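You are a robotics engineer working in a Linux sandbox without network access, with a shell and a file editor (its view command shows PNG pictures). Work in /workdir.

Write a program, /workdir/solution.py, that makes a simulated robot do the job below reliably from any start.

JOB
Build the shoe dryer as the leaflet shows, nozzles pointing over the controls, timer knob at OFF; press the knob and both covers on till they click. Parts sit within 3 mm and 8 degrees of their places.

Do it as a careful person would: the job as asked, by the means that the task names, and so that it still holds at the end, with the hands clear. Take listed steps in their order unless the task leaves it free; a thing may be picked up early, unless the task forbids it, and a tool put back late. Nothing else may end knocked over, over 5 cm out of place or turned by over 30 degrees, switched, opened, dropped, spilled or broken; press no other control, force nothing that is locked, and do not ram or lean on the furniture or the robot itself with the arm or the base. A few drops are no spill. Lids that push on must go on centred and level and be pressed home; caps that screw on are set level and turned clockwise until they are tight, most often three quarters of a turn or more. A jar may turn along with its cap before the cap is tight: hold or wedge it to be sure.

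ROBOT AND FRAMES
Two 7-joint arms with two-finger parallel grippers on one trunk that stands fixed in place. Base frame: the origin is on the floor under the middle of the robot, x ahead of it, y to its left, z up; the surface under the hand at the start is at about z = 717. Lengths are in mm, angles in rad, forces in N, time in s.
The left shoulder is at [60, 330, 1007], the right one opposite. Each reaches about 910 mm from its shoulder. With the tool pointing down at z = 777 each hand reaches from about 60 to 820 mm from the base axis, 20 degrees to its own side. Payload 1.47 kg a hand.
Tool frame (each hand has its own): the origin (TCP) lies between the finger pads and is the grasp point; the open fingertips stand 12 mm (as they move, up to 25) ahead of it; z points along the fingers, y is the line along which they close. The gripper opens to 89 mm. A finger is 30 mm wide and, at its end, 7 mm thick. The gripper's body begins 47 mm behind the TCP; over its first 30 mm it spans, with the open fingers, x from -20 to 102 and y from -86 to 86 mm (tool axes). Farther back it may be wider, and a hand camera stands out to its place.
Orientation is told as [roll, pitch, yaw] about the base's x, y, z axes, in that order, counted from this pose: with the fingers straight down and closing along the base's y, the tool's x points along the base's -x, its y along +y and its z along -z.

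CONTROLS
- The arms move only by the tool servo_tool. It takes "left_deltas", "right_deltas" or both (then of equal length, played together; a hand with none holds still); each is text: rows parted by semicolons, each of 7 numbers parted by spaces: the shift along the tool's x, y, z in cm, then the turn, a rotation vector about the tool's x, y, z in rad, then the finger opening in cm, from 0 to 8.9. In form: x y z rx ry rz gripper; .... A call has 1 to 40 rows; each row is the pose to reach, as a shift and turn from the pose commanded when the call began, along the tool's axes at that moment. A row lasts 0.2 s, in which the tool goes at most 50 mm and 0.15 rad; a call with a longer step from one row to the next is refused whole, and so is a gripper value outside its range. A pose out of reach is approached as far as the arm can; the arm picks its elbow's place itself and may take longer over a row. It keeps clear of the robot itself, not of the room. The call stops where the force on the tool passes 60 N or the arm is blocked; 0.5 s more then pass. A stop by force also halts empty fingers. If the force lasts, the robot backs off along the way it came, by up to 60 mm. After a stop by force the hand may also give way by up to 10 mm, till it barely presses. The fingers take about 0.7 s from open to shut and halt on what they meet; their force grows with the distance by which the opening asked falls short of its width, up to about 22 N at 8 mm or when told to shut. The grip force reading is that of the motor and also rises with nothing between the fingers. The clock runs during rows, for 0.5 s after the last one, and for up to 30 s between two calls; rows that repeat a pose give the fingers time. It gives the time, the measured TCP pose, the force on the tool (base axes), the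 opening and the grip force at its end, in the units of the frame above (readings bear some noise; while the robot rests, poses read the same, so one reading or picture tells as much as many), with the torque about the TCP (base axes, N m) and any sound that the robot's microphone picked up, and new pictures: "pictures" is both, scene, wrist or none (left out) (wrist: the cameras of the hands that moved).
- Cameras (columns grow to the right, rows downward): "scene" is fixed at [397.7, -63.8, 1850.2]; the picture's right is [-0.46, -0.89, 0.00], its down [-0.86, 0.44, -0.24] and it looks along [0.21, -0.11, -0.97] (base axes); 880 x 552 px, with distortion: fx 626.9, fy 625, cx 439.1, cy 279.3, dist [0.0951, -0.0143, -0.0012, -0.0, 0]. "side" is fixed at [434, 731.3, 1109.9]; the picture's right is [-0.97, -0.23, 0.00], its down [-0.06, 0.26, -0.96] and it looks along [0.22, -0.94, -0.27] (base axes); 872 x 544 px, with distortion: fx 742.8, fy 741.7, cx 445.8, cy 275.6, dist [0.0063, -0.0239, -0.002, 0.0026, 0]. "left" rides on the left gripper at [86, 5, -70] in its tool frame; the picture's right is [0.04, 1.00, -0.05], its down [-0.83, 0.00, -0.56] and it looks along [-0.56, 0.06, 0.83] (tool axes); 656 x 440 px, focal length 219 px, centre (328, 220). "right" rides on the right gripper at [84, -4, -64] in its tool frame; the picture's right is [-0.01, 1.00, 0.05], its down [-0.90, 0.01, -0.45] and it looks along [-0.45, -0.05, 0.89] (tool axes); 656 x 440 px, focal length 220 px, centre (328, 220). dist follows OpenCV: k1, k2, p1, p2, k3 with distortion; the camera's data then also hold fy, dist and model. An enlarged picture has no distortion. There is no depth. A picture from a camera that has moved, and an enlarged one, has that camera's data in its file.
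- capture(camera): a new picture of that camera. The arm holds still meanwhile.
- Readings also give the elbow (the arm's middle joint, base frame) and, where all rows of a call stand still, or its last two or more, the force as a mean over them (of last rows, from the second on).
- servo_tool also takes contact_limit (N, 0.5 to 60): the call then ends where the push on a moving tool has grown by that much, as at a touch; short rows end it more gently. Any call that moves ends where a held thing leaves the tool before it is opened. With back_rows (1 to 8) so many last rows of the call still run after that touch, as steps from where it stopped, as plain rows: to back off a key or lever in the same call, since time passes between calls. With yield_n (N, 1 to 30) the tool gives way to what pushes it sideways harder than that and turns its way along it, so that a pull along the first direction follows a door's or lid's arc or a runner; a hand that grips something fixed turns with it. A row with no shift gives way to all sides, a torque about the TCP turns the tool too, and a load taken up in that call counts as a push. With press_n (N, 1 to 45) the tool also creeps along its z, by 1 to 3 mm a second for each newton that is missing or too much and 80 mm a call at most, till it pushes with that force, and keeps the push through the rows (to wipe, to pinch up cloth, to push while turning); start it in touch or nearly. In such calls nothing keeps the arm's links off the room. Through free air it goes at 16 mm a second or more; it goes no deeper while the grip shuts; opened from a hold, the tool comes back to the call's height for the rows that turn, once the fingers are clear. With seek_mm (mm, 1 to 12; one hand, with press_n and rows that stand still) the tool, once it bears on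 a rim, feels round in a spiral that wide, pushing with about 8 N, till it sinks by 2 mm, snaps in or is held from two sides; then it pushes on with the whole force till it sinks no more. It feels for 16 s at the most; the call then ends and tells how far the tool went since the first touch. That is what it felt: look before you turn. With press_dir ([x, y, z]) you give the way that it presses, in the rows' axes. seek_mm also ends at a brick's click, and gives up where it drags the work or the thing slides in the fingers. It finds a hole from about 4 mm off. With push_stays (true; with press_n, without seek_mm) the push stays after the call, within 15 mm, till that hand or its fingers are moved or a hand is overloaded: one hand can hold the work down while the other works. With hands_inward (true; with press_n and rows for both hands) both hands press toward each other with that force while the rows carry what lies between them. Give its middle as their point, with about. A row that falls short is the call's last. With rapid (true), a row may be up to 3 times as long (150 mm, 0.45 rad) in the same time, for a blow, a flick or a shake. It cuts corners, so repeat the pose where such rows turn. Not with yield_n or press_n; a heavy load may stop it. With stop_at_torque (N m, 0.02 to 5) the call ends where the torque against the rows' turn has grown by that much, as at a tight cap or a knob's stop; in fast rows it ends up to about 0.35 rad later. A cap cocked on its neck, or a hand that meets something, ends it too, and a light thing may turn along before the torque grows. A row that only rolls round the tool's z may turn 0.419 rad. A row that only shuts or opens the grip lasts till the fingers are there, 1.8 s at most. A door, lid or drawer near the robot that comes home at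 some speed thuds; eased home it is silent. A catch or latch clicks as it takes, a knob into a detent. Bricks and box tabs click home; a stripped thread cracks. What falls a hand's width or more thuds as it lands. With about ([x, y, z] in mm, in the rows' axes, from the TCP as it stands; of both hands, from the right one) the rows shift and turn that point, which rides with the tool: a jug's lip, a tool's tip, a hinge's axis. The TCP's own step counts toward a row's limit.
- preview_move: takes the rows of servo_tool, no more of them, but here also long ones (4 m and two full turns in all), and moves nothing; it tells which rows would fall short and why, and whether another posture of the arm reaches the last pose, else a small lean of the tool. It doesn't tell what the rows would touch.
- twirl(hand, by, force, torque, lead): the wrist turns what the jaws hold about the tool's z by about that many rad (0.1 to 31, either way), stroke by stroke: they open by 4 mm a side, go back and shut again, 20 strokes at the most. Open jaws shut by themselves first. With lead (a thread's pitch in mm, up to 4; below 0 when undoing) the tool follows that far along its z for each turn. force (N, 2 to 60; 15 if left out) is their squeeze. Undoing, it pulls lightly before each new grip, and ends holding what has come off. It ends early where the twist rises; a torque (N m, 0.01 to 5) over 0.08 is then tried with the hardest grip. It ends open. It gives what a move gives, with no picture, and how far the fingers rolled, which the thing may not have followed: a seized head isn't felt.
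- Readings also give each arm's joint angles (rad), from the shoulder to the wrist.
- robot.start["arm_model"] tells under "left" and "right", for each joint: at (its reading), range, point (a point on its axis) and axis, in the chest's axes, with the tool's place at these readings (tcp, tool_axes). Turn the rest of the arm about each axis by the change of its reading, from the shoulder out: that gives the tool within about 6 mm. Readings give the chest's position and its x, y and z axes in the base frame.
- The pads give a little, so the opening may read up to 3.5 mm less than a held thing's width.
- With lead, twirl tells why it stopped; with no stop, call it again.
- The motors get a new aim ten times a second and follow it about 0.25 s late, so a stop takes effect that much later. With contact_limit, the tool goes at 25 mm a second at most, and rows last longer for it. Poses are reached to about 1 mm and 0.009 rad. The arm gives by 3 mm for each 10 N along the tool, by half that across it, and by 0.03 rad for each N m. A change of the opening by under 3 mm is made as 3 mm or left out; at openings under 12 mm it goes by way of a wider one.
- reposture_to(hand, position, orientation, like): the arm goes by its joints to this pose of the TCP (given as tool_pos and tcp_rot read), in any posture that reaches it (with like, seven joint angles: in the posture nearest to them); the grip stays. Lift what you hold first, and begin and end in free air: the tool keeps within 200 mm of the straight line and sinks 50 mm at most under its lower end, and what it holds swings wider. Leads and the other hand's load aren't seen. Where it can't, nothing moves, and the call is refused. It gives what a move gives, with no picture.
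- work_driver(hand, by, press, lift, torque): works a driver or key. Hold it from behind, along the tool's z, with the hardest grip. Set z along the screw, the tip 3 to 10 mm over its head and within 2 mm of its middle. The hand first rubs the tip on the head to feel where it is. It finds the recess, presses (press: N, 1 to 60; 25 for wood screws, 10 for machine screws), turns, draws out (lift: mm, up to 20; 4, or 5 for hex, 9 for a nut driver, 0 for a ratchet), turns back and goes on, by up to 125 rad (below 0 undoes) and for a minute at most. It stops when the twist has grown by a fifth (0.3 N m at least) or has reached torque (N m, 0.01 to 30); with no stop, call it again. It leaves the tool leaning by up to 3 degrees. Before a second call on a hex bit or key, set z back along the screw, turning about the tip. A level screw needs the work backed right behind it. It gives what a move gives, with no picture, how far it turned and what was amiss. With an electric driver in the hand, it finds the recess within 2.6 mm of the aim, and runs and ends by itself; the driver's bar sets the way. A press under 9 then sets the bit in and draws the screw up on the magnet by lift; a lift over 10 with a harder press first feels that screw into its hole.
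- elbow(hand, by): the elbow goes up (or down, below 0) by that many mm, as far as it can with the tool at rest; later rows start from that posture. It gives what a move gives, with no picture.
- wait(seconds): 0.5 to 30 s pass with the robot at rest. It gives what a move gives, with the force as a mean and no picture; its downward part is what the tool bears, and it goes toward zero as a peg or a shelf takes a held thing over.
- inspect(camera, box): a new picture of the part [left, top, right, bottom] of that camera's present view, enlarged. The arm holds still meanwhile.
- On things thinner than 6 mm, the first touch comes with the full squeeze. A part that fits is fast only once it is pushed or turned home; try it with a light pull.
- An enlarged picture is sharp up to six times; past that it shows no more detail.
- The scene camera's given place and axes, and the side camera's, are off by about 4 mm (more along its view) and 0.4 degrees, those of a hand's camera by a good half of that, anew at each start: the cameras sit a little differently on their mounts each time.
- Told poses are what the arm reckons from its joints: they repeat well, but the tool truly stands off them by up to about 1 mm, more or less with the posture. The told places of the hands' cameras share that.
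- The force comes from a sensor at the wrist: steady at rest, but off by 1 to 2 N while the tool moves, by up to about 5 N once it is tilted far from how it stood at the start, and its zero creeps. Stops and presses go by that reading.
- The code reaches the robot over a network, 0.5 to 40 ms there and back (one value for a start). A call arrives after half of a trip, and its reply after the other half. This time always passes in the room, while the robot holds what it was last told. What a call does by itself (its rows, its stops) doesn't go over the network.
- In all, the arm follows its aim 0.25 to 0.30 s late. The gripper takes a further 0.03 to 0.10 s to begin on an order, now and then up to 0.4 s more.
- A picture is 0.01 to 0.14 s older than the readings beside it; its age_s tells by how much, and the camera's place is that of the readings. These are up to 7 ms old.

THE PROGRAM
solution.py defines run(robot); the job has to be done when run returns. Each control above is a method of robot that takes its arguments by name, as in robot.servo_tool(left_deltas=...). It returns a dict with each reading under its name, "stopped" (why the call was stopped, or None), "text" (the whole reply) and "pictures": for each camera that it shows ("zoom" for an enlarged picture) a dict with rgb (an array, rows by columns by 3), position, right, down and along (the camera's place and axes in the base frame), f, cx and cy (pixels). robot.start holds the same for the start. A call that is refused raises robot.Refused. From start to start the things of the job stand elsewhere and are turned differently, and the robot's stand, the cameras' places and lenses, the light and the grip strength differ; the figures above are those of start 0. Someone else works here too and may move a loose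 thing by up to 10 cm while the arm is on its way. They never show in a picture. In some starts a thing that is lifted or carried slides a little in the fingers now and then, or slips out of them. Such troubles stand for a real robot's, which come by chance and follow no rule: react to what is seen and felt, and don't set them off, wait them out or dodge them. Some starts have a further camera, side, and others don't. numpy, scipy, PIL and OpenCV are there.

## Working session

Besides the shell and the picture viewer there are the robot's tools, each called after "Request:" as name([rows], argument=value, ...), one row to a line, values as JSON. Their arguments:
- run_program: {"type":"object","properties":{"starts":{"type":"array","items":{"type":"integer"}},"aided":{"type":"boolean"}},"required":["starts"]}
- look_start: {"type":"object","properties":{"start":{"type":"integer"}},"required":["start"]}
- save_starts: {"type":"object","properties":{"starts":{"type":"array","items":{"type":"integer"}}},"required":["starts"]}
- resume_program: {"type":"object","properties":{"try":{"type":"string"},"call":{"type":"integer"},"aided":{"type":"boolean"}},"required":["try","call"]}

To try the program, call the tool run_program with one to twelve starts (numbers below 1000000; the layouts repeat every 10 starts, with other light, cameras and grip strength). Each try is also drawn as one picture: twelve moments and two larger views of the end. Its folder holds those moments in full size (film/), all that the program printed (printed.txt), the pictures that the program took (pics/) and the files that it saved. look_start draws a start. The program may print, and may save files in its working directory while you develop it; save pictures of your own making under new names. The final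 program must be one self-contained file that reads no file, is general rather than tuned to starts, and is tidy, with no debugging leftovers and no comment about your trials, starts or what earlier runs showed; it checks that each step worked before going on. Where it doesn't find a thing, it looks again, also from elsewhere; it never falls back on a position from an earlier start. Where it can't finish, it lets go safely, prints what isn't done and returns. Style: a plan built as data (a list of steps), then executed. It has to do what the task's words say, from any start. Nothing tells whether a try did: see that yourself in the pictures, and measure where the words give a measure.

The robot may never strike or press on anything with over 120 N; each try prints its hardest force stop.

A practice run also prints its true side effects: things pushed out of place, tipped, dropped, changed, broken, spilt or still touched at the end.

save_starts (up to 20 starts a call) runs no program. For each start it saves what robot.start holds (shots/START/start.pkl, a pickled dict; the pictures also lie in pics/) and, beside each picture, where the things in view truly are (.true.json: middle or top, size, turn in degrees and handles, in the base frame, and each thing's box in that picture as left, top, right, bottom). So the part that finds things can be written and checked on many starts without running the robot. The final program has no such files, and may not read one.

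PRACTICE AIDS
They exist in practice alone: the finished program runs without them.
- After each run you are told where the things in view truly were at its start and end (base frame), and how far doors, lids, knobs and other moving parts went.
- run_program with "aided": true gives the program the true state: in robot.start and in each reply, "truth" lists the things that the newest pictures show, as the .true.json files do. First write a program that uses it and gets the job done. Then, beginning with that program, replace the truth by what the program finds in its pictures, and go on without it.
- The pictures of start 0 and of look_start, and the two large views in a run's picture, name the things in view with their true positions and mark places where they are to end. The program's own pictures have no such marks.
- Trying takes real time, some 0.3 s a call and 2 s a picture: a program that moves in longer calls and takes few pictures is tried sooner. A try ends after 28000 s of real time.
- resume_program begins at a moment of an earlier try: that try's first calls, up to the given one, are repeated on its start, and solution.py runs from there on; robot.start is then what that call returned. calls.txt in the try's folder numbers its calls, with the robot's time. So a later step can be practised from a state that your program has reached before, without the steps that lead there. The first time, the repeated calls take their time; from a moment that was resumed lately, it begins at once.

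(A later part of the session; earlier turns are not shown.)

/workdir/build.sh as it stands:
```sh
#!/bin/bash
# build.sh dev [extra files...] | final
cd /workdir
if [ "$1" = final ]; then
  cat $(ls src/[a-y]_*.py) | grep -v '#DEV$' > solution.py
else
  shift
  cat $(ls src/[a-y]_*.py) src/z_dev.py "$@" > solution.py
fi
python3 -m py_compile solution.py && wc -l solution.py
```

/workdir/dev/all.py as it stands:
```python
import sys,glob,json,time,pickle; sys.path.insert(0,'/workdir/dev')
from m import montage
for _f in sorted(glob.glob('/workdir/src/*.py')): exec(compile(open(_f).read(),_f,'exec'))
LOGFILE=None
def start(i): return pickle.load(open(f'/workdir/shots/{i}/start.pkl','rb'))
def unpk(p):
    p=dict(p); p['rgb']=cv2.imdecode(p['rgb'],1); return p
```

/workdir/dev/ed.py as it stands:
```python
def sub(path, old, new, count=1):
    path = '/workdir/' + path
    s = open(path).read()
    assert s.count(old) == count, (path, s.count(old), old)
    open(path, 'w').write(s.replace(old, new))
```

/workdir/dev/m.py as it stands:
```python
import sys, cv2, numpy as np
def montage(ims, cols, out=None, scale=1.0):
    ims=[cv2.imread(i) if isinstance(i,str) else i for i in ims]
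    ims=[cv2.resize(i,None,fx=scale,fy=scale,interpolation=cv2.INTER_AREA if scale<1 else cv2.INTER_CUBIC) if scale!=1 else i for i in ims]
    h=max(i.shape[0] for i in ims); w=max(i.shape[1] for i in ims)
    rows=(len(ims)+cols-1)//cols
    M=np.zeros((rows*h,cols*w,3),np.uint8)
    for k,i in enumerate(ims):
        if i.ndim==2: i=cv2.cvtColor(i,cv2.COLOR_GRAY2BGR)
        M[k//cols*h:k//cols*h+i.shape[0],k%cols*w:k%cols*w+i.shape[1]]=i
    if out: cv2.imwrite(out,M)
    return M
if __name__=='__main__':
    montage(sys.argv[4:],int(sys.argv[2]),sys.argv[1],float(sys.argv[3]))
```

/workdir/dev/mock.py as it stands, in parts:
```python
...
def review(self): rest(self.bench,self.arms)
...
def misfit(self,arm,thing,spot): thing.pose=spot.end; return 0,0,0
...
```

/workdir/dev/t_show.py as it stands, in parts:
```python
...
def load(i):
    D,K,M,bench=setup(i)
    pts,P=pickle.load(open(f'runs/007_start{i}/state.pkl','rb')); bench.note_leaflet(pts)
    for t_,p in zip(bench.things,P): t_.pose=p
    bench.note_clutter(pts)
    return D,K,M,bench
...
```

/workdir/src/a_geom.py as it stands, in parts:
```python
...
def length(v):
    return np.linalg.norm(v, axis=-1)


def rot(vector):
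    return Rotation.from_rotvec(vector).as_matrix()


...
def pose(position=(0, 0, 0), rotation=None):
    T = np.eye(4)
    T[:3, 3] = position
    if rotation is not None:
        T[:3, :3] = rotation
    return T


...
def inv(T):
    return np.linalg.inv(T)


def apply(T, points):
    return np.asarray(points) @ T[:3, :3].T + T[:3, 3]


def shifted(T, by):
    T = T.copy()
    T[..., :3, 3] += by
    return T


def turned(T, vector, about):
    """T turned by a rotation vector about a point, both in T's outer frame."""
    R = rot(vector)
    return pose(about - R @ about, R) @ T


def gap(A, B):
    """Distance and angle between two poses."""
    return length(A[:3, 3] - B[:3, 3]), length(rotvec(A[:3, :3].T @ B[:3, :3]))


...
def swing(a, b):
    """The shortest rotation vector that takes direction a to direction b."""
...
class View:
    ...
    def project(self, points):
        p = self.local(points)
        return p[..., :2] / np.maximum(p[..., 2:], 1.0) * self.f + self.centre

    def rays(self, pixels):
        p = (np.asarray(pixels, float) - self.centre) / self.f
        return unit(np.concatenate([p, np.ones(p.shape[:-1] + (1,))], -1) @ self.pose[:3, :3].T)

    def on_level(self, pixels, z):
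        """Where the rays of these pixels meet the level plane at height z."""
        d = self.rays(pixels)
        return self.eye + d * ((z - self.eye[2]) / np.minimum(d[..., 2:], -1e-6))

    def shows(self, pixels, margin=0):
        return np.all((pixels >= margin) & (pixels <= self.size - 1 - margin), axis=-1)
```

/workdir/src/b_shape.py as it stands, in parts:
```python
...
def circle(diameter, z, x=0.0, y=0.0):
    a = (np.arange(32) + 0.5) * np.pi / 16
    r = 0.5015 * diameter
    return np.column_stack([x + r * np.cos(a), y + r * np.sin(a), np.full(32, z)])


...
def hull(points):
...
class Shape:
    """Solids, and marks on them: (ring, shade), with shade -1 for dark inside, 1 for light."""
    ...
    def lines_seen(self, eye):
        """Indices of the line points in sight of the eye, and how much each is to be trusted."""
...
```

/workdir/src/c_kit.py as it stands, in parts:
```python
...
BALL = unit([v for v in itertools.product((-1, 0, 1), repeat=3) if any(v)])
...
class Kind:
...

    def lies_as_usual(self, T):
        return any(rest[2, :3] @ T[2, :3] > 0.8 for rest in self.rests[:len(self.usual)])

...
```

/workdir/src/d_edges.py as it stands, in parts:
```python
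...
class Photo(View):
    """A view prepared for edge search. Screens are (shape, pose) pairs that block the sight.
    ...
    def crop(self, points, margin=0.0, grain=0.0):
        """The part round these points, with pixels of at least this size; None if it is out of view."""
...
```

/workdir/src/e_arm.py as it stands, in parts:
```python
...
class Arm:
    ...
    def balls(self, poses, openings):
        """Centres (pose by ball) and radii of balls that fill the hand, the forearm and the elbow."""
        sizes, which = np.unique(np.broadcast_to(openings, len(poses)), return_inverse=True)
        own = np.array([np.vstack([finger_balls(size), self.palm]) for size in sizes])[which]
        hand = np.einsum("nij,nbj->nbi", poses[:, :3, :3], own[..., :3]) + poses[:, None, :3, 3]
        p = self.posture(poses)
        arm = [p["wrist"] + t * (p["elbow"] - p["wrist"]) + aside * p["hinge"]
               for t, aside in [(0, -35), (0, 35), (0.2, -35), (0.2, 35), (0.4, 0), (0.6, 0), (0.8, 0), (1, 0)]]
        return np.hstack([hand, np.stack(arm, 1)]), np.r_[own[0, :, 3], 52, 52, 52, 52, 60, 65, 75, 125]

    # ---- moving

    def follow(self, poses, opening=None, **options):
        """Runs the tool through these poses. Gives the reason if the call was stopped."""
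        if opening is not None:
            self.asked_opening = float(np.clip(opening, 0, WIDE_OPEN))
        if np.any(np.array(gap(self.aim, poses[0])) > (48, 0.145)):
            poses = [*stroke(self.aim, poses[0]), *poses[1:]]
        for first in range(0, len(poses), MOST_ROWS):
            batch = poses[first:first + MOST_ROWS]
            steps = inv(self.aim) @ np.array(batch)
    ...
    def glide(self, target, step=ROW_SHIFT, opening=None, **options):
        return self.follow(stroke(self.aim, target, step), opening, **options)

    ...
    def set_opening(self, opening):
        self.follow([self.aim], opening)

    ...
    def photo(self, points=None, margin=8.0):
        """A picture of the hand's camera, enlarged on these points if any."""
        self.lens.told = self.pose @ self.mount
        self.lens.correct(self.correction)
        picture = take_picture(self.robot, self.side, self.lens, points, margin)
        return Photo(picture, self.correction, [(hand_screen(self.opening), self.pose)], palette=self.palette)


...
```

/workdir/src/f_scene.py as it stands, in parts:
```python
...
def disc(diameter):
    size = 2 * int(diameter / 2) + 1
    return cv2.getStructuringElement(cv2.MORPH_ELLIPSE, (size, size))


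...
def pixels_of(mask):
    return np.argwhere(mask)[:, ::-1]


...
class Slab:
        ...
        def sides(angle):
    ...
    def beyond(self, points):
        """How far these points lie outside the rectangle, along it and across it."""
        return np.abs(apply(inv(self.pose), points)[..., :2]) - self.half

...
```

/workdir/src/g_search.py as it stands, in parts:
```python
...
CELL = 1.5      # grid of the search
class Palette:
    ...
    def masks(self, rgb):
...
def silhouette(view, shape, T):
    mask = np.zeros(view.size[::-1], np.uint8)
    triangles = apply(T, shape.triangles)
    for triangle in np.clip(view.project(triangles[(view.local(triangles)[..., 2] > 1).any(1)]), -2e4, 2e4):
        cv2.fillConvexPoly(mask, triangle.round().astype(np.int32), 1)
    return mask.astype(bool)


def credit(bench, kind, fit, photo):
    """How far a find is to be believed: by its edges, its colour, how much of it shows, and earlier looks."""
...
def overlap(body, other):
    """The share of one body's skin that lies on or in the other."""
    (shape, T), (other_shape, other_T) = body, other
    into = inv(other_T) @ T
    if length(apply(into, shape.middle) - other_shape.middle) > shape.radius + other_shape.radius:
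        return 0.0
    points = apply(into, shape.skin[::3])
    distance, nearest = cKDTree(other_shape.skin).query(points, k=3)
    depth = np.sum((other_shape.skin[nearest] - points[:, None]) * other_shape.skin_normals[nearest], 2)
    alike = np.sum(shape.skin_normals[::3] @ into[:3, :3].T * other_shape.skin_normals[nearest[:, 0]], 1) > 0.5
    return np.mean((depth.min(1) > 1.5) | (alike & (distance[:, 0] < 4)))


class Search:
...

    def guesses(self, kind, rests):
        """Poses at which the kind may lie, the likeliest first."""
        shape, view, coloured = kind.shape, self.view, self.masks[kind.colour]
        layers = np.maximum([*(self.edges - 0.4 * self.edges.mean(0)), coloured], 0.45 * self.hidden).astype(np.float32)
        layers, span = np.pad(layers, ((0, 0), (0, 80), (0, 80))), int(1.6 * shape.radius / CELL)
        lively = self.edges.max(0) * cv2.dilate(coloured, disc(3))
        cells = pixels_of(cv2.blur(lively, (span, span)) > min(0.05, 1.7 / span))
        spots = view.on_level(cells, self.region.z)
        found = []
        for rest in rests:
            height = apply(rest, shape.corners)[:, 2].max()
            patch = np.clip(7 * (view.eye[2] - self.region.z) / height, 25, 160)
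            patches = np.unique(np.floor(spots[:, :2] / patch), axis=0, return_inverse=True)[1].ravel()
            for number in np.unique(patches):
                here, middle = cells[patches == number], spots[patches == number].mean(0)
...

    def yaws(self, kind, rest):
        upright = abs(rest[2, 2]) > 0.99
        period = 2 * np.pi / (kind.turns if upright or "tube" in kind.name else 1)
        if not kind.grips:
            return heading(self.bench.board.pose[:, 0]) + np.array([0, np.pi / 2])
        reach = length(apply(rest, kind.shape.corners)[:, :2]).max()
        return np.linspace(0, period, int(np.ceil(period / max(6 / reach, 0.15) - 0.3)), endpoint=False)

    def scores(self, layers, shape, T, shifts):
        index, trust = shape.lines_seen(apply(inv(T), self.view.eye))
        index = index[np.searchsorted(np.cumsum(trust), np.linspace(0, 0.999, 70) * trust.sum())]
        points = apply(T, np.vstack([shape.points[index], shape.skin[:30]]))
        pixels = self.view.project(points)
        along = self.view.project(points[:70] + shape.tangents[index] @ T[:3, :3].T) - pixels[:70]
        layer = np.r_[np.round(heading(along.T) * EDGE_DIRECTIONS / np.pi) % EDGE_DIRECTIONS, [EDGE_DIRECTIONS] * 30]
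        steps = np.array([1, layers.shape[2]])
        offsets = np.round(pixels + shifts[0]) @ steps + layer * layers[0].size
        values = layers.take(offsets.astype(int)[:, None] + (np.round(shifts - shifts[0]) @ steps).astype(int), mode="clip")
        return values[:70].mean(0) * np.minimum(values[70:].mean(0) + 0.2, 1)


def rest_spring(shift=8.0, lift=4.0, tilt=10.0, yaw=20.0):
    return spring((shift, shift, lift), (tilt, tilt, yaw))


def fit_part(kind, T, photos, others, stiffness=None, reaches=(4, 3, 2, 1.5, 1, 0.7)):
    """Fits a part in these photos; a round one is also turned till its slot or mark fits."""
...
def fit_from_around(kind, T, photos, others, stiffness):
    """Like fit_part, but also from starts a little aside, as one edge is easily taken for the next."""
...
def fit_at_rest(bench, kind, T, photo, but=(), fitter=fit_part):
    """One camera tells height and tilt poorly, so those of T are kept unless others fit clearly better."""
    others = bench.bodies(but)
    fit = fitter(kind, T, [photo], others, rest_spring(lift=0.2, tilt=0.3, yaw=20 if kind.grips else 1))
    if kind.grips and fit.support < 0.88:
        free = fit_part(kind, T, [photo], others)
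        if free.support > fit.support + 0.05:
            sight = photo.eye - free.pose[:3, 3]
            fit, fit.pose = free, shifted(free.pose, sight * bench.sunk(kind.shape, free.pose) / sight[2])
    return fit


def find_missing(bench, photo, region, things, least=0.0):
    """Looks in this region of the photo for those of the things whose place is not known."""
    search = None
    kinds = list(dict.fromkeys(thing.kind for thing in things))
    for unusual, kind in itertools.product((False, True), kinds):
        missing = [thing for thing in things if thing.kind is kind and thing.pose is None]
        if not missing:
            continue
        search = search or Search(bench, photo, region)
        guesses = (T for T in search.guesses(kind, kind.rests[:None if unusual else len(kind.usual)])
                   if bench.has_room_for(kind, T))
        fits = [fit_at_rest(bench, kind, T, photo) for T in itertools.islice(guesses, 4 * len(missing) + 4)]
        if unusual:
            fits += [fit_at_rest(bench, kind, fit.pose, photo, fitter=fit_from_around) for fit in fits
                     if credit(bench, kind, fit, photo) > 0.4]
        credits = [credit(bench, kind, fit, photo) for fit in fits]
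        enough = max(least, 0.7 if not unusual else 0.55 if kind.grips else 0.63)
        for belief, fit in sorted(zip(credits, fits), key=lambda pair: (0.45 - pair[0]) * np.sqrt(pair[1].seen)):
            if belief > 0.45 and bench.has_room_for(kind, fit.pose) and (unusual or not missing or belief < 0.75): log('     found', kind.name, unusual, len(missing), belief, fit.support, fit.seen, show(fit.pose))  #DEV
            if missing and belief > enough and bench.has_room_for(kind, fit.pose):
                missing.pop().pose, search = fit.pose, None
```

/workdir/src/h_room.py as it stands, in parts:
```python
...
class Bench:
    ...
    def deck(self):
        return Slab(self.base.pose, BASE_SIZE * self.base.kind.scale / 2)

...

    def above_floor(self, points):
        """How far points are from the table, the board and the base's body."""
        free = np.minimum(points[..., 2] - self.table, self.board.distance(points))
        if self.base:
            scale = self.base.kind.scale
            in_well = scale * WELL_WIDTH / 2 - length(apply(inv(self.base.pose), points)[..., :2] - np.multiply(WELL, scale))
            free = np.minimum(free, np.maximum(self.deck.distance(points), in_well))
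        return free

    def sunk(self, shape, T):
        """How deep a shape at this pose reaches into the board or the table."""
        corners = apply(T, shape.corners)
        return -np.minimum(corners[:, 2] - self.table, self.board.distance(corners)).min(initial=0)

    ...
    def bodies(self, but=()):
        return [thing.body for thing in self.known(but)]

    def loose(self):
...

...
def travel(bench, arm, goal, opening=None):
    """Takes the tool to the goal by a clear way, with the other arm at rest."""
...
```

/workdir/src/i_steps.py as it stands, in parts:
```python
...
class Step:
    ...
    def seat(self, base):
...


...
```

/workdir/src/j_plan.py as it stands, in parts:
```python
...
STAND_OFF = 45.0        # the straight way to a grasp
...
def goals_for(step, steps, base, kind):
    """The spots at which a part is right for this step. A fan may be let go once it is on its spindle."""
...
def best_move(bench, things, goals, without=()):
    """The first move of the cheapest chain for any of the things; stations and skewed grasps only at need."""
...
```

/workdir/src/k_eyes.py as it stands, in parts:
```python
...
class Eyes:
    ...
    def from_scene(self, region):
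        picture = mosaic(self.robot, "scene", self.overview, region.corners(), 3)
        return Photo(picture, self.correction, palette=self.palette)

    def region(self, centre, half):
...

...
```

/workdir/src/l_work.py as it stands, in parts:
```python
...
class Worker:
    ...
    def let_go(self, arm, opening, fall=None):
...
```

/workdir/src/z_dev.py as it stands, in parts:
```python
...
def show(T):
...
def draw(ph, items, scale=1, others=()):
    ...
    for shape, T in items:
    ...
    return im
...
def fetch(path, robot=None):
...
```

```bash
cd /workdir; sed -n '/^def hull/,/^def topped/p;/^class Shape/,$p' src/b_shape.py; sed -n '/^class Slab/,/^def outline_mask/p;/^def mosaic/,/^@\|^class \|^def [^m]/p' src/f_scene.py src/a_geom.py | head -80
```

```text
def hull(points):
    points = np.asarray(points, float)
    skin = ConvexHull(points)
    faces = skin.simplices.copy()
    a, b, c = points[faces].transpose(1, 0, 2)
    inward = np.sum(np.cross(b - a, c - a) * skin.equations[:, :3], 1) < 0
    faces[inward] = faces[inward, ::-1]
    return points, faces


def topped(rings, points):
class Shape:
    """Solids, and marks on them: (ring, shade), with shade -1 for dark inside, 1 for light."""

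    def __init__(self, solids, marks=(), spacing=1.6):
        starts = np.cumsum([0] + [len(v) for v, _ in solids] + [len(r) for r, _ in marks])
        self.vertices = np.vstack([v for v, _ in solids] + [r for r, _ in marks])
        faces = np.vstack([f + start for (_, f), start in zip(solids, starts)])
        self.triangles = self.vertices[faces]
        a, b, c = self.triangles.transpose(1, 0, 2)
        self.areas = length(np.cross(b - a, c - a)) / 2
        self.normals = unit(np.cross(b - a, c - a))
        self.middle = (self.vertices.min(0) + self.vertices.max(0)) / 2
        self.radius = length(self.vertices - self.middle).max()
        self.corners = self.vertices[ConvexHull(self.vertices).vertices]
        self.spacing = spacing
        if spacing:
            volumes = np.linalg.det(self.triangles)
            self.weight_at = volumes @ self.triangles.sum(1) / 4 / volumes.sum()
            self._sample_lines(faces, marks, starts[len(solids):])
            self.skin, self.skin_normals = self.scatter(4.0)
            rim = np.vstack([self.corners, self.points])
            self.cloud = np.vstack([rim[thin_out(rim, 2.5)], self.skin])

    def _sample_lines(self, faces, marks, starts):
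        owner = {(f[k], f[(k + 1) % 3]): n for n, f in enumerate(faces.tolist()) for k in range(3)}
        lines = []
        for (i, j), n in owner.items():
            if i < j and (j, i) in owner:
                left, right = self.normals[n], self.normals[owner[j, i]]
                if left @ right < 0.9999:
                    lines.append((i, j, left, right, 0))
        for (ring, shade), start in zip(marks, starts):
            normal = unit(np.cross(ring, np.roll(ring, -1, 0)).sum(0))
            lines += [(start + i, start + (i + 1) % len(ring), normal, normal, shade) for i in range(len(ring))]
        first, last, left, right, shade = map(np.array, zip(*lines))
        span = self.vertices[last] - self.vertices[first]
        counts = np.floor(length(span) / self.spacing + 0.6).astype(int)
        line = np.repeat(np.arange(len(lines)), counts)
        along = np.concatenate([(np.arange(n) + 0.5) / max(n, 1) for n in counts])
        self.points = self.vertices[first[line]] + along[:, None] * span[line]
        self.tangents = unit(span[line])
        self.left, self.right, self.shade = left[line], right[line], shade[line]
        convex = np.sum(np.cross(self.left, self.right) * self.tangents, 1) > 0
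        self.sharp = np.sum(self.left * self.right, 1) < np.where(convex & (length(span)[line] > 60), 0.72, 0.55)
        self.ends = first[line], last[line], along  #DEV

    def scatter(self, spacing):
        """Points all over the skin, in no order, and the normals there."""
        dice = np.random.default_rng(0)
        face = dice.choice(len(self.areas), int(8 * self.areas.sum() / spacing ** 2), p=self.areas / self.areas.sum())
        points = np.einsum("nk,nkd->nd", dice.dirichlet([1, 1, 1], len(face)), self.triangles[face])
        keep = thin_out(points, spacing)
        return points[keep], self.normals[face[keep]]

    def hides(self, eye, points):
        """Which points lie behind this shape as seen from the eye; all in its own frame."""
        sight = points - eye
        distance = length(sight)
        middle = self.middle - eye
        reach = np.clip(sight @ middle / distance, 0, distance)
        near = length(sight * (reach / distance)[:, None] - middle) < self.radius
        hidden = np.zeros(len(points), bool)
        if near.any():
            a, b, c = (self.triangles - eye).transpose(1, 0, 2)
            volume = np.sum(a * np.cross(b, c), 1)
            front = volume < -1e-3
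            a, b, c, volume = a[front], b[front], c[front], volume[front, None]
            u, v, w = (sight[near] @ (np.cross(p, q) / volume).T for p, q in ((b, c), (c, a), (a, b)))
            behind = u + v + w > 1 + 1.2 / distance[near, None]
            hidden[near] = (behind & (u >= 0) & (v >= 0) & (w >= 0)).any(1)
        return hidden

    def lines_seen(self, eye):
        """Indices of the line points in sight of the eye, and how much each is to be trusted."""
        sight = unit(eye - self.points)
        left, right = np.sum(sight * self.left, 1), np.sum(sight * self.right, 1)
        outline = left * right < 0
        facing = np.minimum(left, right)
        trust = np.where(self.shade != 0, 1.0 * (facing > 0.25), outline + 0.4 * (self.sharp & (facing > 0.05)))
        index = np.flatnonzero(trust)
        index = index[~self.hides(eye, self.points[index])]
        return index, trust[index] * length(np.cross(sight[index], self.tangents[index]))
class Slab:
    """A level rectangle: its pose, with x along it and y away from the robot, and its half sizes."""
    pose: np.ndarray
    half: np.ndarray

    @classmethod
    def over(cls, points):
        """The rectangle that these evenly spread points of a level plane fill best."""
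        def sides(angle):
            found, sharpness = [], 0.0
            for values in (points @ rot(Z * angle))[:, :2].T:
                counts, bins = np.histogram(values, np.arange(values.min() - 12, values.max() + 12))
                counts = ndimage.gaussian_filter1d(counts.astype(float), 2.0)
                found.append(bins[np.flatnonzero(counts > 0.3 * counts.max())[[0, -1]]] + 0.5)
                sharpness += np.sum(np.diff(counts) ** 2)
            return sharpness, np.array(found)

        angle = heading(np.linalg.eigh(np.cov(points[:, :2].T))[1][:, 1])
        for step in (0.025, 0.003):
            angle = max(angle + step * np.arange(-8, 9), key=lambda a: sides(a)[0])
        angle += np.pi * (rot(Z * angle)[:, 1] @ points.mean(0) < 0)
        found = sides(angle)[1]
        return cls(spin(angle) @ pose([*found.mean(1), points[0, 2]]), np.ptp(found, axis=1) / 2)

    @property
    def z(self):
        return self.pose[2, 3]

    def corners(self, margin=0.0, height=0.0):
        return apply(self.pose, oblong(*2 * (self.half + margin), height))

    def beyond(self, points):
        """How far these points lie outside the rectangle, along it and across it."""
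        return np.abs(apply(inv(self.pose), points)[..., :2]) - self.half

    def distance(self, points):
        """How far these points are from the block under the rectangle; below 0 inside it."""
        outside = np.concatenate([self.beyond(points), points[..., 2:] - self.z], -1)
        return length(np.maximum(outside, 0)) + np.minimum(outside.max(-1), 0)


def find_board(view, z):
    rgb = cv2.GaussianBlur(view.rgb.astype(np.float32), (0, 0), 0.8)
    red, blue, _ = hues(rgb, np.median(rgb, (0, 1)))
    warm = largest_patch((red - blue > 0.3) & (blue < -0.1), "board")
    wood = np.hypot(red - np.median(red[warm]), blue - np.median(blue[warm])) < 0.4 * np.median((red - blue)[warm])
    whole = largest_patch(cv2.morphologyEx(wood.astype(np.uint8), cv2.MORPH_CLOSE, disc(9)), "board")
    return Slab.over(view.on_level(pixels_of(wood & whole), z))


def find_base(photo, board, shape):
    """The base is the large white patch on the board; its edges tell which way round it stands."""
    rgb = photo.blurred(0.8)
    red, blue, light = hues(rgb, np.median(rgb, (0, 1)))
    over_board = outline_mask(photo, board.corners(25, BASE_HEIGHT))
    plain = over_board & (np.hypot(red, blue) < 0.2)
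    white = ndimage.binary_fill_holes(plain & (light > np.percentile(light[plain], 85) - 0.25))
    grain = photo.grain(board.pose[:3, 3])
    patch = largest_patch(cv2.morphologyEx(white.astype(np.uint8), cv2.MORPH_OPEN, disc(40 / grain)), "base")
    top = Slab.over(photo.on_level(pixels_of(patch), board.z + BASE_HEIGHT))
    fits = [fit_shape(shape, top.pose @ spin(angle) @ pose(Y * aside), [photo], spring(30, (0.1, 0.1, 10)),
                      reaches=(9, 6, 4, 4, 3, 2)) for angle in (0, np.pi) for aside in (0, 7)]
    best = max(fits, key=lambda fit: fit.support)
    if best.support < 0.5:
        raise Trouble("the base is not in sight")
    log('base in scene', [round(f.support, 2) for f in fits], show(best.pose))  #DEV
    return pose(photo.on_level(photo.project(best.pose[:3, 3]), top.z), best.pose[:3, :3])


def mosaic(robot, camera, lens, points, zoom):
def mosaic(robot, camera, lens, points, zoom):
    """One enlarged picture of the region round these points, put together from several."""
    """One enlarged picture of the region round these points, put together from several."""
    wanted = outline_mask(lens, points)
    wanted = outline_mask(lens, points)
    left, top, width, height = cv2.boundingRect(wanted.astype(np.uint8))
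    left, top, width, height = cv2.boundingRect(wanted.astype(np.uint8))
    counts = np.ceil(np.array([width, height]) / (lens.size / zoom - 8)).astype(int)
    counts = np.ceil(np.array([width, height]) / (lens.size / zoom - 8)).astype(int)
    matrix = np.diag([zoom * lens.f, zoom * lens.f, 1.0])
```

```bash
cd /workdir; cp -r src bak/src_10; python3 - <<'E'
exec(open('/workdir/dev/ed.py').read())
sub('src/e_arm.py','''    # ---- moving

    def follow(''','''    def screen(self):
        """The resting hand and forearm, as they block the sight from above."""
        (centres,), radii = self.balls(self.home[None], 30)
        hand, forearm = np.split(centres[:, None] + np.minimum(radii, 75)[:, None, None] * BALL, [-8])
        return Shape([hull(np.vstack(part)) for part in (hand[:-4], hand[-4:], forearm)], spacing=0), np.eye(4)

    # ---- moving

    def follow(''')
E
cat > /tmp/t.py <<'E'
exec(open('/workdir/dev/all.py').read())
ims=[]
for r in ['022_start47/ck/0472','022_start102/ck/0420','022_start105/ck/0766']:
    w,=fetch(f'/workdir/runs/{r}.pkl'); ph=w.eyes.overview
    im=ph.rgb[...,::-1].copy()
    for a in w.bench.arms:
        m=silhouette(ph,*a.screen()).astype(np.uint8)
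        cv2.drawContours(im,cv2.findContours(m,cv2.RETR_LIST,cv2.CHAIN_APPROX_NONE)[0],-1,(0,0,255),1)
    ims.append(im)
montage(ims,2,'/workdir/v/a.png',0.9)
E
python3 /tmp/t.py; grep -h -B1 "slipped out" runs/0{1,2}*/log.txt | grep -c "left the tool"; for r in runs/0{16,17,21,22}*; do awk -v r=$(basename $r) '/MOVE/{m=$3" "$4} /left the tool/{print r, m, $3, $5, $7,$8,$9,$10}' $r/log.txt; done
```

```text
17
016_start11 nozzle right t=804 5 [ 699.5 -169.3 831.7]
017_start24 drip cup t=456 6 [ 650.3 -298.4 859.8]
017_start26 nozzle left t=797 6 [670.7 175.9 862.7] err
017_start28 air filter t=248 5 [642.6 27. 793.1] err
017_start28 nozzle right t=968 3 [ 701.4 -306. 820.3]
017_start28 nozzle left t=1291 6 [625.2 110.2 798.3] err
021_start12 cedar block t=152 6 [ 615.2 -134.6 794.9]
022_start102 drip cup t=476 2 [815.4 6.7 829.5] err
022_start105 nozzle left t=777 3 [647.2 455.7 823.3] err
022_start20 drip cup t=449 4 [ 548.8 -446.6 865.2]
022_start37 nozzle right t=1074 4 [ 448.6 -593.4 833.
022_start37 nozzle right t=1177 6 [ 567.4 -332.4 796.7]
```

View /workdir/v/a.png

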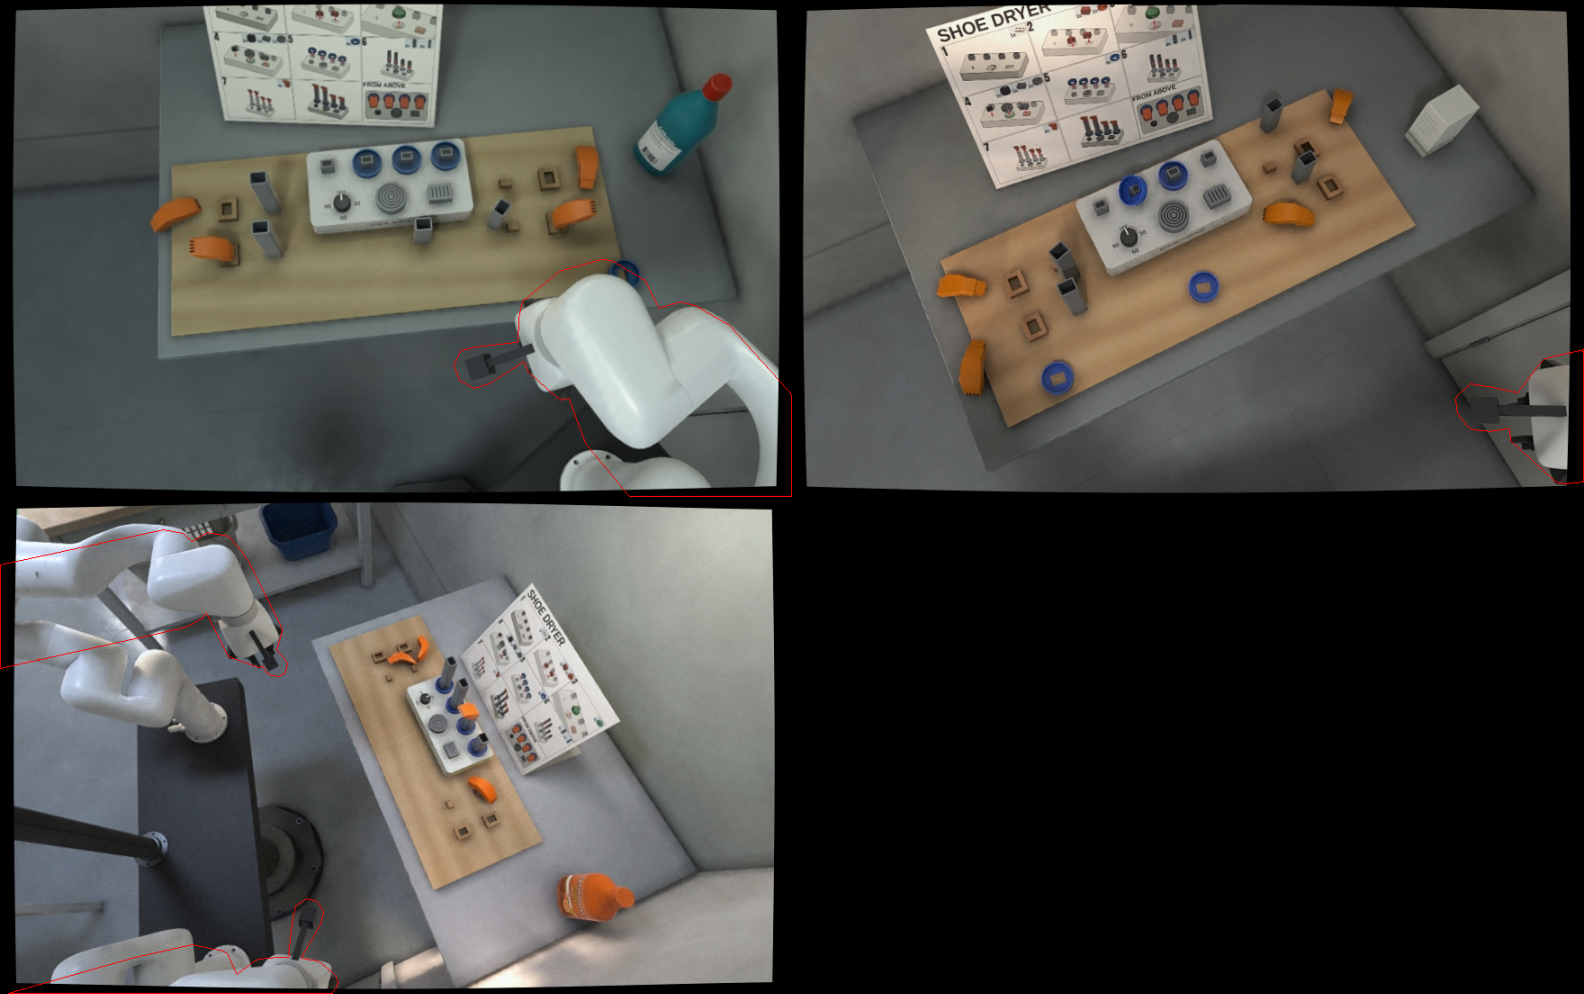

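```bash
cd /workdir; cat > exp/knob.py <<'E'
def experiment(w, steps):
    bench = w.bench; step = steps[3]
    thing = next(t for t in bench.things if t.kind.name == 'timer knob')
    goals = goals_for(step, steps, bench.base, thing.kind)
    move = best_move(bench, [thing], goals); arm = move.arm
    travel(bench, arm, thing.pose @ move.grasp @ pose(-Z * STAND_OFF), move.openings[0])
    print('before', w.eyes.misfit(arm, thing, goals[0]))
    arm.glide(thing.pose @ move.grasp, 4, contact_limit=5)
    arm.set_opening(move.width - 10)
    for k in range(4):
        arm.glide(turned(arm.aim, -Z * 0.04, thing.pose[:3, 3]))
        r = arm.robot.wait(seconds=0.5); print(k, r['right_ft_torque'], r['right_wrist_force'], r['right_tcp_rot'])
    w.let_go(arm, 45)
    print('after', w.eyes.misfit(arm, thing, goals[0]))
    w.eyes.review()
E
echo '{"try":"022_start107","call":267}' > dev/cfg.json; ./build.sh dev exp/knob.py
```

```text
2726 solution.py
```

Request:
resume_program(try="022_start107", call=267)

```text
start 107: the program ran to its end; ended at 349 s after 27 calls; force stops 0; side effects: none; picture: runs/023_start107/film.png
truly, at the start (base frame, mm): fan wheel middle [556.0, -180.0, 749.0], turned 9.0 degrees; air filter middle [650.0, -198.0, 743.0], turned 136.0 degrees; cedar block middle [586.0, -551.0, 747.0], turned -57.0 degrees; drip cup middle [616.0, -55.0, 739.0], turned -25.0 degrees; long air tube middle [808.0, -197.0, 805.0], turned 58.0 degrees; toe nozzle middle [885.0, -55.0, 744.0], turned 14.0 degrees; drip cup middle [538.0, -293.0, 742.0], turned -49.0 degrees; long air tube middle [733.0, -149.0, 805.0], turned 58.0 degrees; toe nozzle middle [789.0, -60.0, 774.0], turned 148.0 degrees; drip cup middle [297.0,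 -625.0, 742.0], turned 141.0 degrees; short air tube middle [522.0, -509.0, 775.0], turned -74.0 degrees; toe nozzle middle [499.0, -719.0, 744.0], turned 47.0 degrees; drip cup middle [428.0, -393.0, 742.0], turned 59.0 degrees; short air tube middle [584.0, -380.0, 775.0], turned 56.0 degrees; toe nozzle middle [437.0, -615.0, 774.0], turned -32.0 degrees; intake cover middle [691.0, -10.0, 744.0], turned 21.0 degrees
truly, at the end (base frame, mm): fan wheel middle [665.0, -370.0, 765.0], turned -32.0 degrees; air filter middle [665.0, -370.0, 787.0], turned -79.0 degrees; cedar block middle [618.0, -446.0, 785.0], turned 58.0 degrees; drip cup middle [615.0, -55.0, 739.0], turned -24.0 degrees; long air tube middle [808.0, -197.0, 805.0], turned 58.0 degrees; toe nozzle middle [885.0, -55.0, 744.0], turned 14.0 degrees; drip cup middle [539.0, -293.0, 742.0], turned -49.0 degrees; long air tube middle [733.0, -149.0, 805.0], turned 58.0 degrees; toe nozzle middle [789.0, -60.0, 774.0], turned 148.0 degrees; drip cup middle [297.0, -625.0, 742.0], turned 141.0 degrees; short air tube middle [522.0, -509.0, 775.0], turned -74.0 degrees; toe nozzle middle [499.0, -719.0, 744.0], turned 47.0 degrees; drip cup middle [428.0, -393.0, 742.0], turned 59.0 degrees; short air tube middle [584.0, -380.0, 775.0], turned 56.0 degrees; toe nozzle middle [437.0, -615.0, 774.0], turned -32.0 degrees; intake cover middle [691.0, -10.0, 744.0], turned 21.0 degrees
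before (np.float64(0.10651843467113321), np.float64(0.579031540389451), np.float64(0.15151403402159286))
0 [0.02, 0.08, 0.05] [-0.1, -2.7, 0.3] [-0.003, -0.014, 2.951]
1 [0.0, 0.08, 0.05] [0.0, -2.5, 0.3] [-0.003, -0.014, 2.913]
2 [0.03, 0.09, 0.06] [0.1, -2.6, 0.1] [-0.003, -0.014, 2.868]
3 [0.04, 0.08, 0.05] [0.0, -2.8, 0.3] [-0.004, -0.014, 2.831]
after (np.float64(0.23344906154073475), np.float64(0.8493127128115248), np.float64(0.00905909908558991))
['timer knob', 'cedar cover', 'intake cover', 'drip cup', 'drip cup', 'drip cup', 'drip cup', 'short tube', 'short tube', 'long tube', 'long tube', 'nozzle', 'nozzle', 'nozzle', 'nozzle']
```

```bash
cd /workdir; echo '{}' > dev/cfg.json; python3 - <<'E'
exec(open('/workdir/dev/ed.py').read())
# ---------- search
sub('src/g_search.py','''        shape, view, coloured = kind.shape, self.view, self.masks[kind.colour]
        layers = np.maximum([*(self.edges - 0.4 * self.edges.mean(0)), coloured], 0.45 * self.hidden).astype(np.float32)
        layers, span = np.pad(layers, ((0, 0), (0, 80), (0, 80))), int(1.6 * shape.radius / CELL)
        lively = self.edges.max(0) * cv2.dilate(coloured, disc(3))
        cells''','''        shape, view, span = kind.shape, self.view, int(1.6 * kind.shape.radius / CELL)
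        layers, lively = self.evidence(kind)
        cells''')
sub('src/g_search.py','''    def guesses(self, kind, rests):
''','''    def evidence(self, kind):
        """Maps of the edges in each direction and of the kind's colour; and one of where both are."""
        coloured = self.masks[kind.colour]
        layers = np.maximum([*(self.edges - 0.4 * self.edges.mean(0)), coloured], 0.45 * self.hidden).astype(np.float32)
        return np.pad(layers, ((0, 0), (0, 80), (0, 80))), self.edges.max(0) * cv2.dilate(coloured, disc(3))

    def guesses(self, kind, rests):
''')
sub('src/g_search.py','''    def yaws(self, kind, rest):
''','''    def tumbles(self, kind):
        """Poses, any way up, in which the kind may lean on something where most is unexplained; the likeliest first."""
        shape, view, bench, found = kind.shape, self.view, self.bench, []
        layers, lively = self.evidence(kind)
        lively = cv2.GaussianBlur(lively, (0, 0), 0.4 * shape.radius / CELL, borderType=cv2.BORDER_CONSTANT)
        nearby = pixels_of(disc(1.1 * shape.radius / CELL))
        nearby -= nearby.max(0) // 2
        rolls = np.arange(0, 2 * np.pi, max(5 / shape.radius, 0.1))
        for _ in range(2):
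            if lively.max() < 2.5 / shape.radius:
                break
            peak = pixels_of(lively == lively.max())[0]
            cv2.circle(lively, peak.astype(int), int(shape.radius / CELL), 0, -1)
            floor = bench.deck.z if bench.deck.beyond(view.on_level(peak, bench.deck.z)).max() < 0 else bench.board.z
            toward = -view.rays(peak)
            for side in kind.sides():
                turns = rot(np.outer(rolls, toward)) @ rot(swing(side, toward))
                heights = floor + 3 - ((shape.corners - shape.middle) @ turns[:, 2].T).min(0)
                poses = [pose(view.on_level(peak, z) - R @ shape.middle, R) for R, z in zip(turns, heights)]
                outline = self.outline(shape, poses[0])
                for T, z in zip(poses, heights):
                    scores = self.scores(layers, shape, T, nearby, outline)
                    found.append((scores.max(), T, peak + nearby[scores.argmax()], z))
        guesses = []
        for score, T, pixel, z in sorted(found, key=lambda item: -item[0])[:300]:
            T = shifted(T, view.on_level(pixel, z) - apply(T, shape.middle))
            if score > 0.3 and all(np.dot(gap(T, other), (0.02, 1)) > 0.45 for other in guesses):
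                guesses.append(T)
                yield T

    def yaws(self, kind, rest):
''')
sub('src/g_search.py','''    def scores(self, layers, shape, T, shifts):
        index, trust = shape.lines_seen(apply(inv(T), self.view.eye))
        index = index[np.searchsorted(np.cumsum(trust), np.linspace(0, 0.999, 70) * trust.sum())]
''','''    def outline(self, shape, T):
        index, trust = shape.lines_seen(apply(inv(T), self.view.eye))
        return index[np.searchsorted(np.cumsum(trust), np.linspace(0, 0.999, 70) * trust.sum())]

    def scores(self, layers, shape, T, shifts, outline=None):
        index = self.outline(shape, T) if outline is None else outline
''')
sub('src/c_kit.py','''    def lies_as_usual(self, T):
''','''    def sides(self):
        """Own directions all round, evenly spread; those that look alike only once."""
        step, period = np.clip(7 / self.shape.radius, 0.2, 0.35), 2 * np.pi / self.turns
        return [rot(Z * azimuth) @ rot(Y * slope)[:, 2] for slope in np.arange(step / 2, np.pi, step)
                for azimuth in np.linspace(0, period, int(period * np.sin(slope) / step + 1), endpoint=False)]

    def lies_as_usual(self, T):
''')
E
sed -n '/^def rot(/,/^def rotvec/p;/^def swing/,$p' src/a_geom.py; sed -n '/^def disc/,/^def outline_mask/p' src/f_scene.py; ls runs/022_start102/pics | sed -n 1,4p; grep -n "inspect\|capture" runs/022_start102/calls.txt | awk -F'[: ]+' '$2>=410 && $2<=470' | cut -c1-110 | head -8
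```

```text
def rot(vector):
    return Rotation.from_rotvec(vector).as_matrix()


def rotvec(matrix):
def swing(a, b):
    """The shortest rotation vector that takes direction a to direction b."""
    axis = np.cross(a, b)
    angle = np.arctan2(length(axis), np.dot(a, b))
    if length(axis) < 1e-9:
        axis = np.cross(a, X if abs(a[0]) < 0.9 else Y)
    return unit(axis) * angle


class View:
    """A picture without distortion, and the camera that took it."""

    def __init__(self, picture, correction=None):
        rgb = np.ascontiguousarray(np.maximum(picture["rgb"], 1) * picture.get("covered", 1), dtype=np.uint8)
        self.f = float(picture["f"])
        self.centre = np.array([picture["cx"], picture["cy"]], float) - 0.5
        if picture.get("dist") is not None:
            ideal = np.array([[self.f, 0, self.centre[0]], [0, self.f, self.centre[1]], [0, 0, 1]])
            real = ideal.copy()
            real[1, 1] = picture.get("fy", self.f)
            rgb = cv2.undistort(rgb, real, np.array(picture["dist"], float), None, ideal)
        self.rgb = rgb
        self.size = np.array(rgb.shape[1::-1])
        u, _, vt = np.linalg.svd(np.column_stack([picture["right"], picture["down"], picture["along"]]))
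        self.told = pose(picture["position"], u @ vt)
        self.correct(np.eye(4) if correction is None else correction)

    def correct(self, correction):
        self.pose = self.told @ correction
        self.eye = self.pose[:3, 3]

    def local(self, points):
        return (np.asarray(points) - self.eye) @ self.pose[:3, :3]

    def project(self, points):
        p = self.local(points)
        return p[..., :2] / np.maximum(p[..., 2:], 1.0) * self.f + self.centre

    def rays(self, pixels):
        p = (np.asarray(pixels, float) - self.centre) / self.f
        return unit(np.concatenate([p, np.ones(p.shape[:-1] + (1,))], -1) @ self.pose[:3, :3].T)

    def on_level(self, pixels, z):
        """Where the rays of these pixels meet the level plane at height z."""
        d = self.rays(pixels)
        return self.eye + d * ((z - self.eye[2]) / np.minimum(d[..., 2:], -1e-6))

    def shows(self, pixels, margin=0):
        return np.all((pixels >= margin) & (pixels <= self.size - 1 - margin), axis=-1)
def disc(diameter):
    size = 2 * int(diameter / 2) + 1
    return cv2.getStructuringElement(cv2.MORPH_ELLIPSE, (size, size))


def largest_patch(mask, what):
    count, labels, stats, _ = cv2.connectedComponentsWithStats(mask.astype(np.uint8))
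    if count < 2:
        raise Trouble(f"the {what} is not in sight")
    return labels == 1 + np.argmax(stats[1:, cv2.CC_STAT_AREA])


def pixels_of(mask):
    return np.argwhere(mask)[:, ::-1]


def outline_mask(view, points):
000_left.json
000_left.png
000_right.json
000_right.png
414:414 483.6 s inspect
415:415 483.7 s inspect
416:416 483.8 s capture
417:417 483.9 s inspect
418:418 484.0 s inspect
419:419 484.0 s inspect
420:420 484.1 s inspect
427:427 494.5 s inspect
```

```bash
cd /workdir; python3 - <<'E'
exec(open('/workdir/dev/ed.py').read())
sub('src/b_shape.py','''    def hides(self, eye, points):
''','''    def probe(self, points):
        """For points in its own frame: how deep they are inside, how far from the skin, and the skin's normal there."""
        distance, nearest = cKDTree(self.skin).query(points, k=3)
        depth = np.sum((self.skin[nearest] - points[..., None, :]) * self.skin_normals[nearest], -1)
        return depth.min(-1), distance[..., 0], self.skin_normals[nearest[..., 0]]

    def hides(self, eye, points):
''')
sub('src/g_search.py','''    points = apply(into, shape.skin[::3])
    distance, nearest = cKDTree(other_shape.skin).query(points, k=3)
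    depth = np.sum((other_shape.skin[nearest] - points[:, None]) * other_shape.skin_normals[nearest], 2)
    alike = np.sum(shape.skin_normals[::3] @ into[:3, :3].T * other_shape.skin_normals[nearest[:, 0]], 1) > 0.5
    return np.mean((depth.min(1) > 1.5) | (alike & (distance[:, 0] < 4)))
''','''    depth, distance, normals = other_shape.probe(apply(into, shape.skin[::3]))
    alike = np.sum(shape.skin_normals[::3] @ into[:3, :3].T * normals, 1) > 0.5
    return np.mean((depth > 1.5) | (alike & (distance < 4)))
''')
sub('src/g_search.py','''            sight = photo.eye - free.pose[:3, 3]
            fit, fit.pose = free, shifted(free.pose, sight * bench.sunk(kind.shape, free.pose) / sight[2])
    return fit
''','''            sight = photo.eye - free.pose[:3, 3]
            fit, fit.pose = free, shifted(free.pose, sight * bench.sunk(kind.shape, free.pose) / sight[2])
    return fit


def fit_leaning(bench, kind, T, photo):
    """Fits a part that may lean on others."""
    fit = fit_part(kind, T, [photo], bench.bodies(), rest_spring(lift=8, tilt=20), (6, 4, 3, 2, 1.5, 1, 0.7))
    if fit.support < 0.5:
        return fit
    return fit_from_around(kind, bench.settled(kind.shape, fit.pose, photo.eye), [photo], bench.bodies(), rest_spring(lift=2))
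''')
sub('src/g_search.py','''                     if credit(bench, kind, fit, photo) > 0.4]
        credits = [credit(bench, kind, fit, photo) for fit in fits]
''','''                     if credit(bench, kind, fit, photo) > 0.4]
        credits = [credit(bench, kind, fit, photo) for fit in fits]
        if unusual and kind.grips and max(credits, default=0) < 0.75:
            leaning = [fit_leaning(bench, kind, T, photo) for T in itertools.islice(search.tumbles(kind), 12)]
            fits, credits = fits + leaning, credits + [credit(bench, kind, fit, photo) - 0.05 for fit in leaning]
''')
sub('src/h_room.py','''    def above_floor(self, points):
''','''    def settled(self, shape, T, eye):
        """The lowest pose on the same line of sight at which the shape hardly reaches into anything."""
        points, middle = apply(T, shape.cloud), apply(T, shape.middle)
        rises = np.arange(self.table, self.deck.z + 45, 1.5) - points[:, 2].min()
        shifts = np.outer(rises, eye - middle) / (eye - middle)[2]
        points = points + shifts[:, None]
        depths = [-self.above_floor(points)]
        for other, P in self.bodies():
            if length((apply(P, other.middle) - middle)[:2]) < shape.radius + other.radius:
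                depth, distance, _ = other.probe(apply(inv(P), points))
                depths.append(depth * (distance < 8))
        return shifted(T, shifts[np.argmin(np.maximum(np.max(depths, 0), 0).sum(1) + 0.7 * rises)])

    def above_floor(self, points):
''')
# ---------- eyes
sub('src/k_eyes.py','''        return Photo(picture, self.correction, palette=self.palette)
''','''        return Photo(picture, self.correction, [arm.screen() for arm in self.arms], palette=self.palette)
''')
E
cat > dev/replay.py <<'E'
# a robot that plays back the pictures of an earlier try
class Replay:
    def __init__(s, run, call):
        s.files=[f for f in sorted(glob.glob(f'/workdir/runs/{run}/pics/*.png'))]; s.run=run; s._n=call
E
ls runs/022_start102/pics | awk 'NR%70==0' | tr '\n' ' '; cat runs/022_start102/pics/$(ls runs/022_start102/pics | grep zoom.json | head -1) | head -c 600
```

```text
1061_zoom.png 141_right.png 239_zoom.png 338_zoom.png 454_scene.png 567_left.png 719_zoom.png 854_scene.png 994_scene.png {"position": [592.6, -140.7, 885.2], "right": [0.1386, -0.9904, -0.0015], "down": [-0.956, -0.1333, -0.2612], "along": [0.2585, 0.0376, -0.9653], "f": 635.8, "cx": 317.8, "cy": 204.7, "age_s": 0.029}
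```

```bash
cd /workdir; rm dev/replay.py; cat >> dev/all.py <<'E'
def pic(run,n):
    f=glob.glob(f'/workdir/runs/{run}/pics/{n:03d}_*.png')[0]; p=json.load(open(f[:-3]+'json')); p['rgb']=cv2.imread(f)[...,::-1]; return p
E
cat > /tmp/t.py <<'E'
exec(open('/workdir/dev/all.py').read())
ims=[]
for ck,ns in [('0420',[415]),('0469',[455])]:
    w,=fetch(f'/workdir/runs/022_start102/ck/{ck}.pkl'); b=w.bench; e=w.eyes
    at=w.steps[7].seat(b.base)[:3,3]
    for n in range(int(ck)-16,int(ck)+1):
        try: p=pic('022_start102',n)
        except IndexError: continue
        ph=Photo(p,e.correction,[a.screen() for a in b.arms],palette=e.palette)
        if ph.f>1000 and ph.eye[2]>1400 and ph.shows(ph.project(at),60): break
    t=time.time(); th=[x for x in b.loose() if x.pose is None]
    find_missing(b,ph,e.region(at,120),th); print(n,time.time()-t, th[0].pose is not None and show(th[0].pose), b.deck.z)
    ims.append(draw(ph.crop(at[None],70),[th[0].body] if th[0].pose is not None else [],2,b.bodies(th)))
montage(ims,2,'/workdir/v/a.png',1)
E
python3 /tmp/t.py
```

```text
   3      found drip cup True 1 0.73 0.86 187.98 [834.9 -63.3 772.2] yaw -82.7 tilt 179.1
420 2.751896619796753 [834.9 -63.3 772.2] yaw -82.7 tilt 179.1 764.75950000133
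   4      found drip cup False 0 0.45 0.45 291.70 [824.8  13.3 765.7] yaw 108.5 tilt 8.6
455 1.051499605178833 [831.9 -60.2 764.8] yaw 100.5 tilt 0.1 764.759683188495
```

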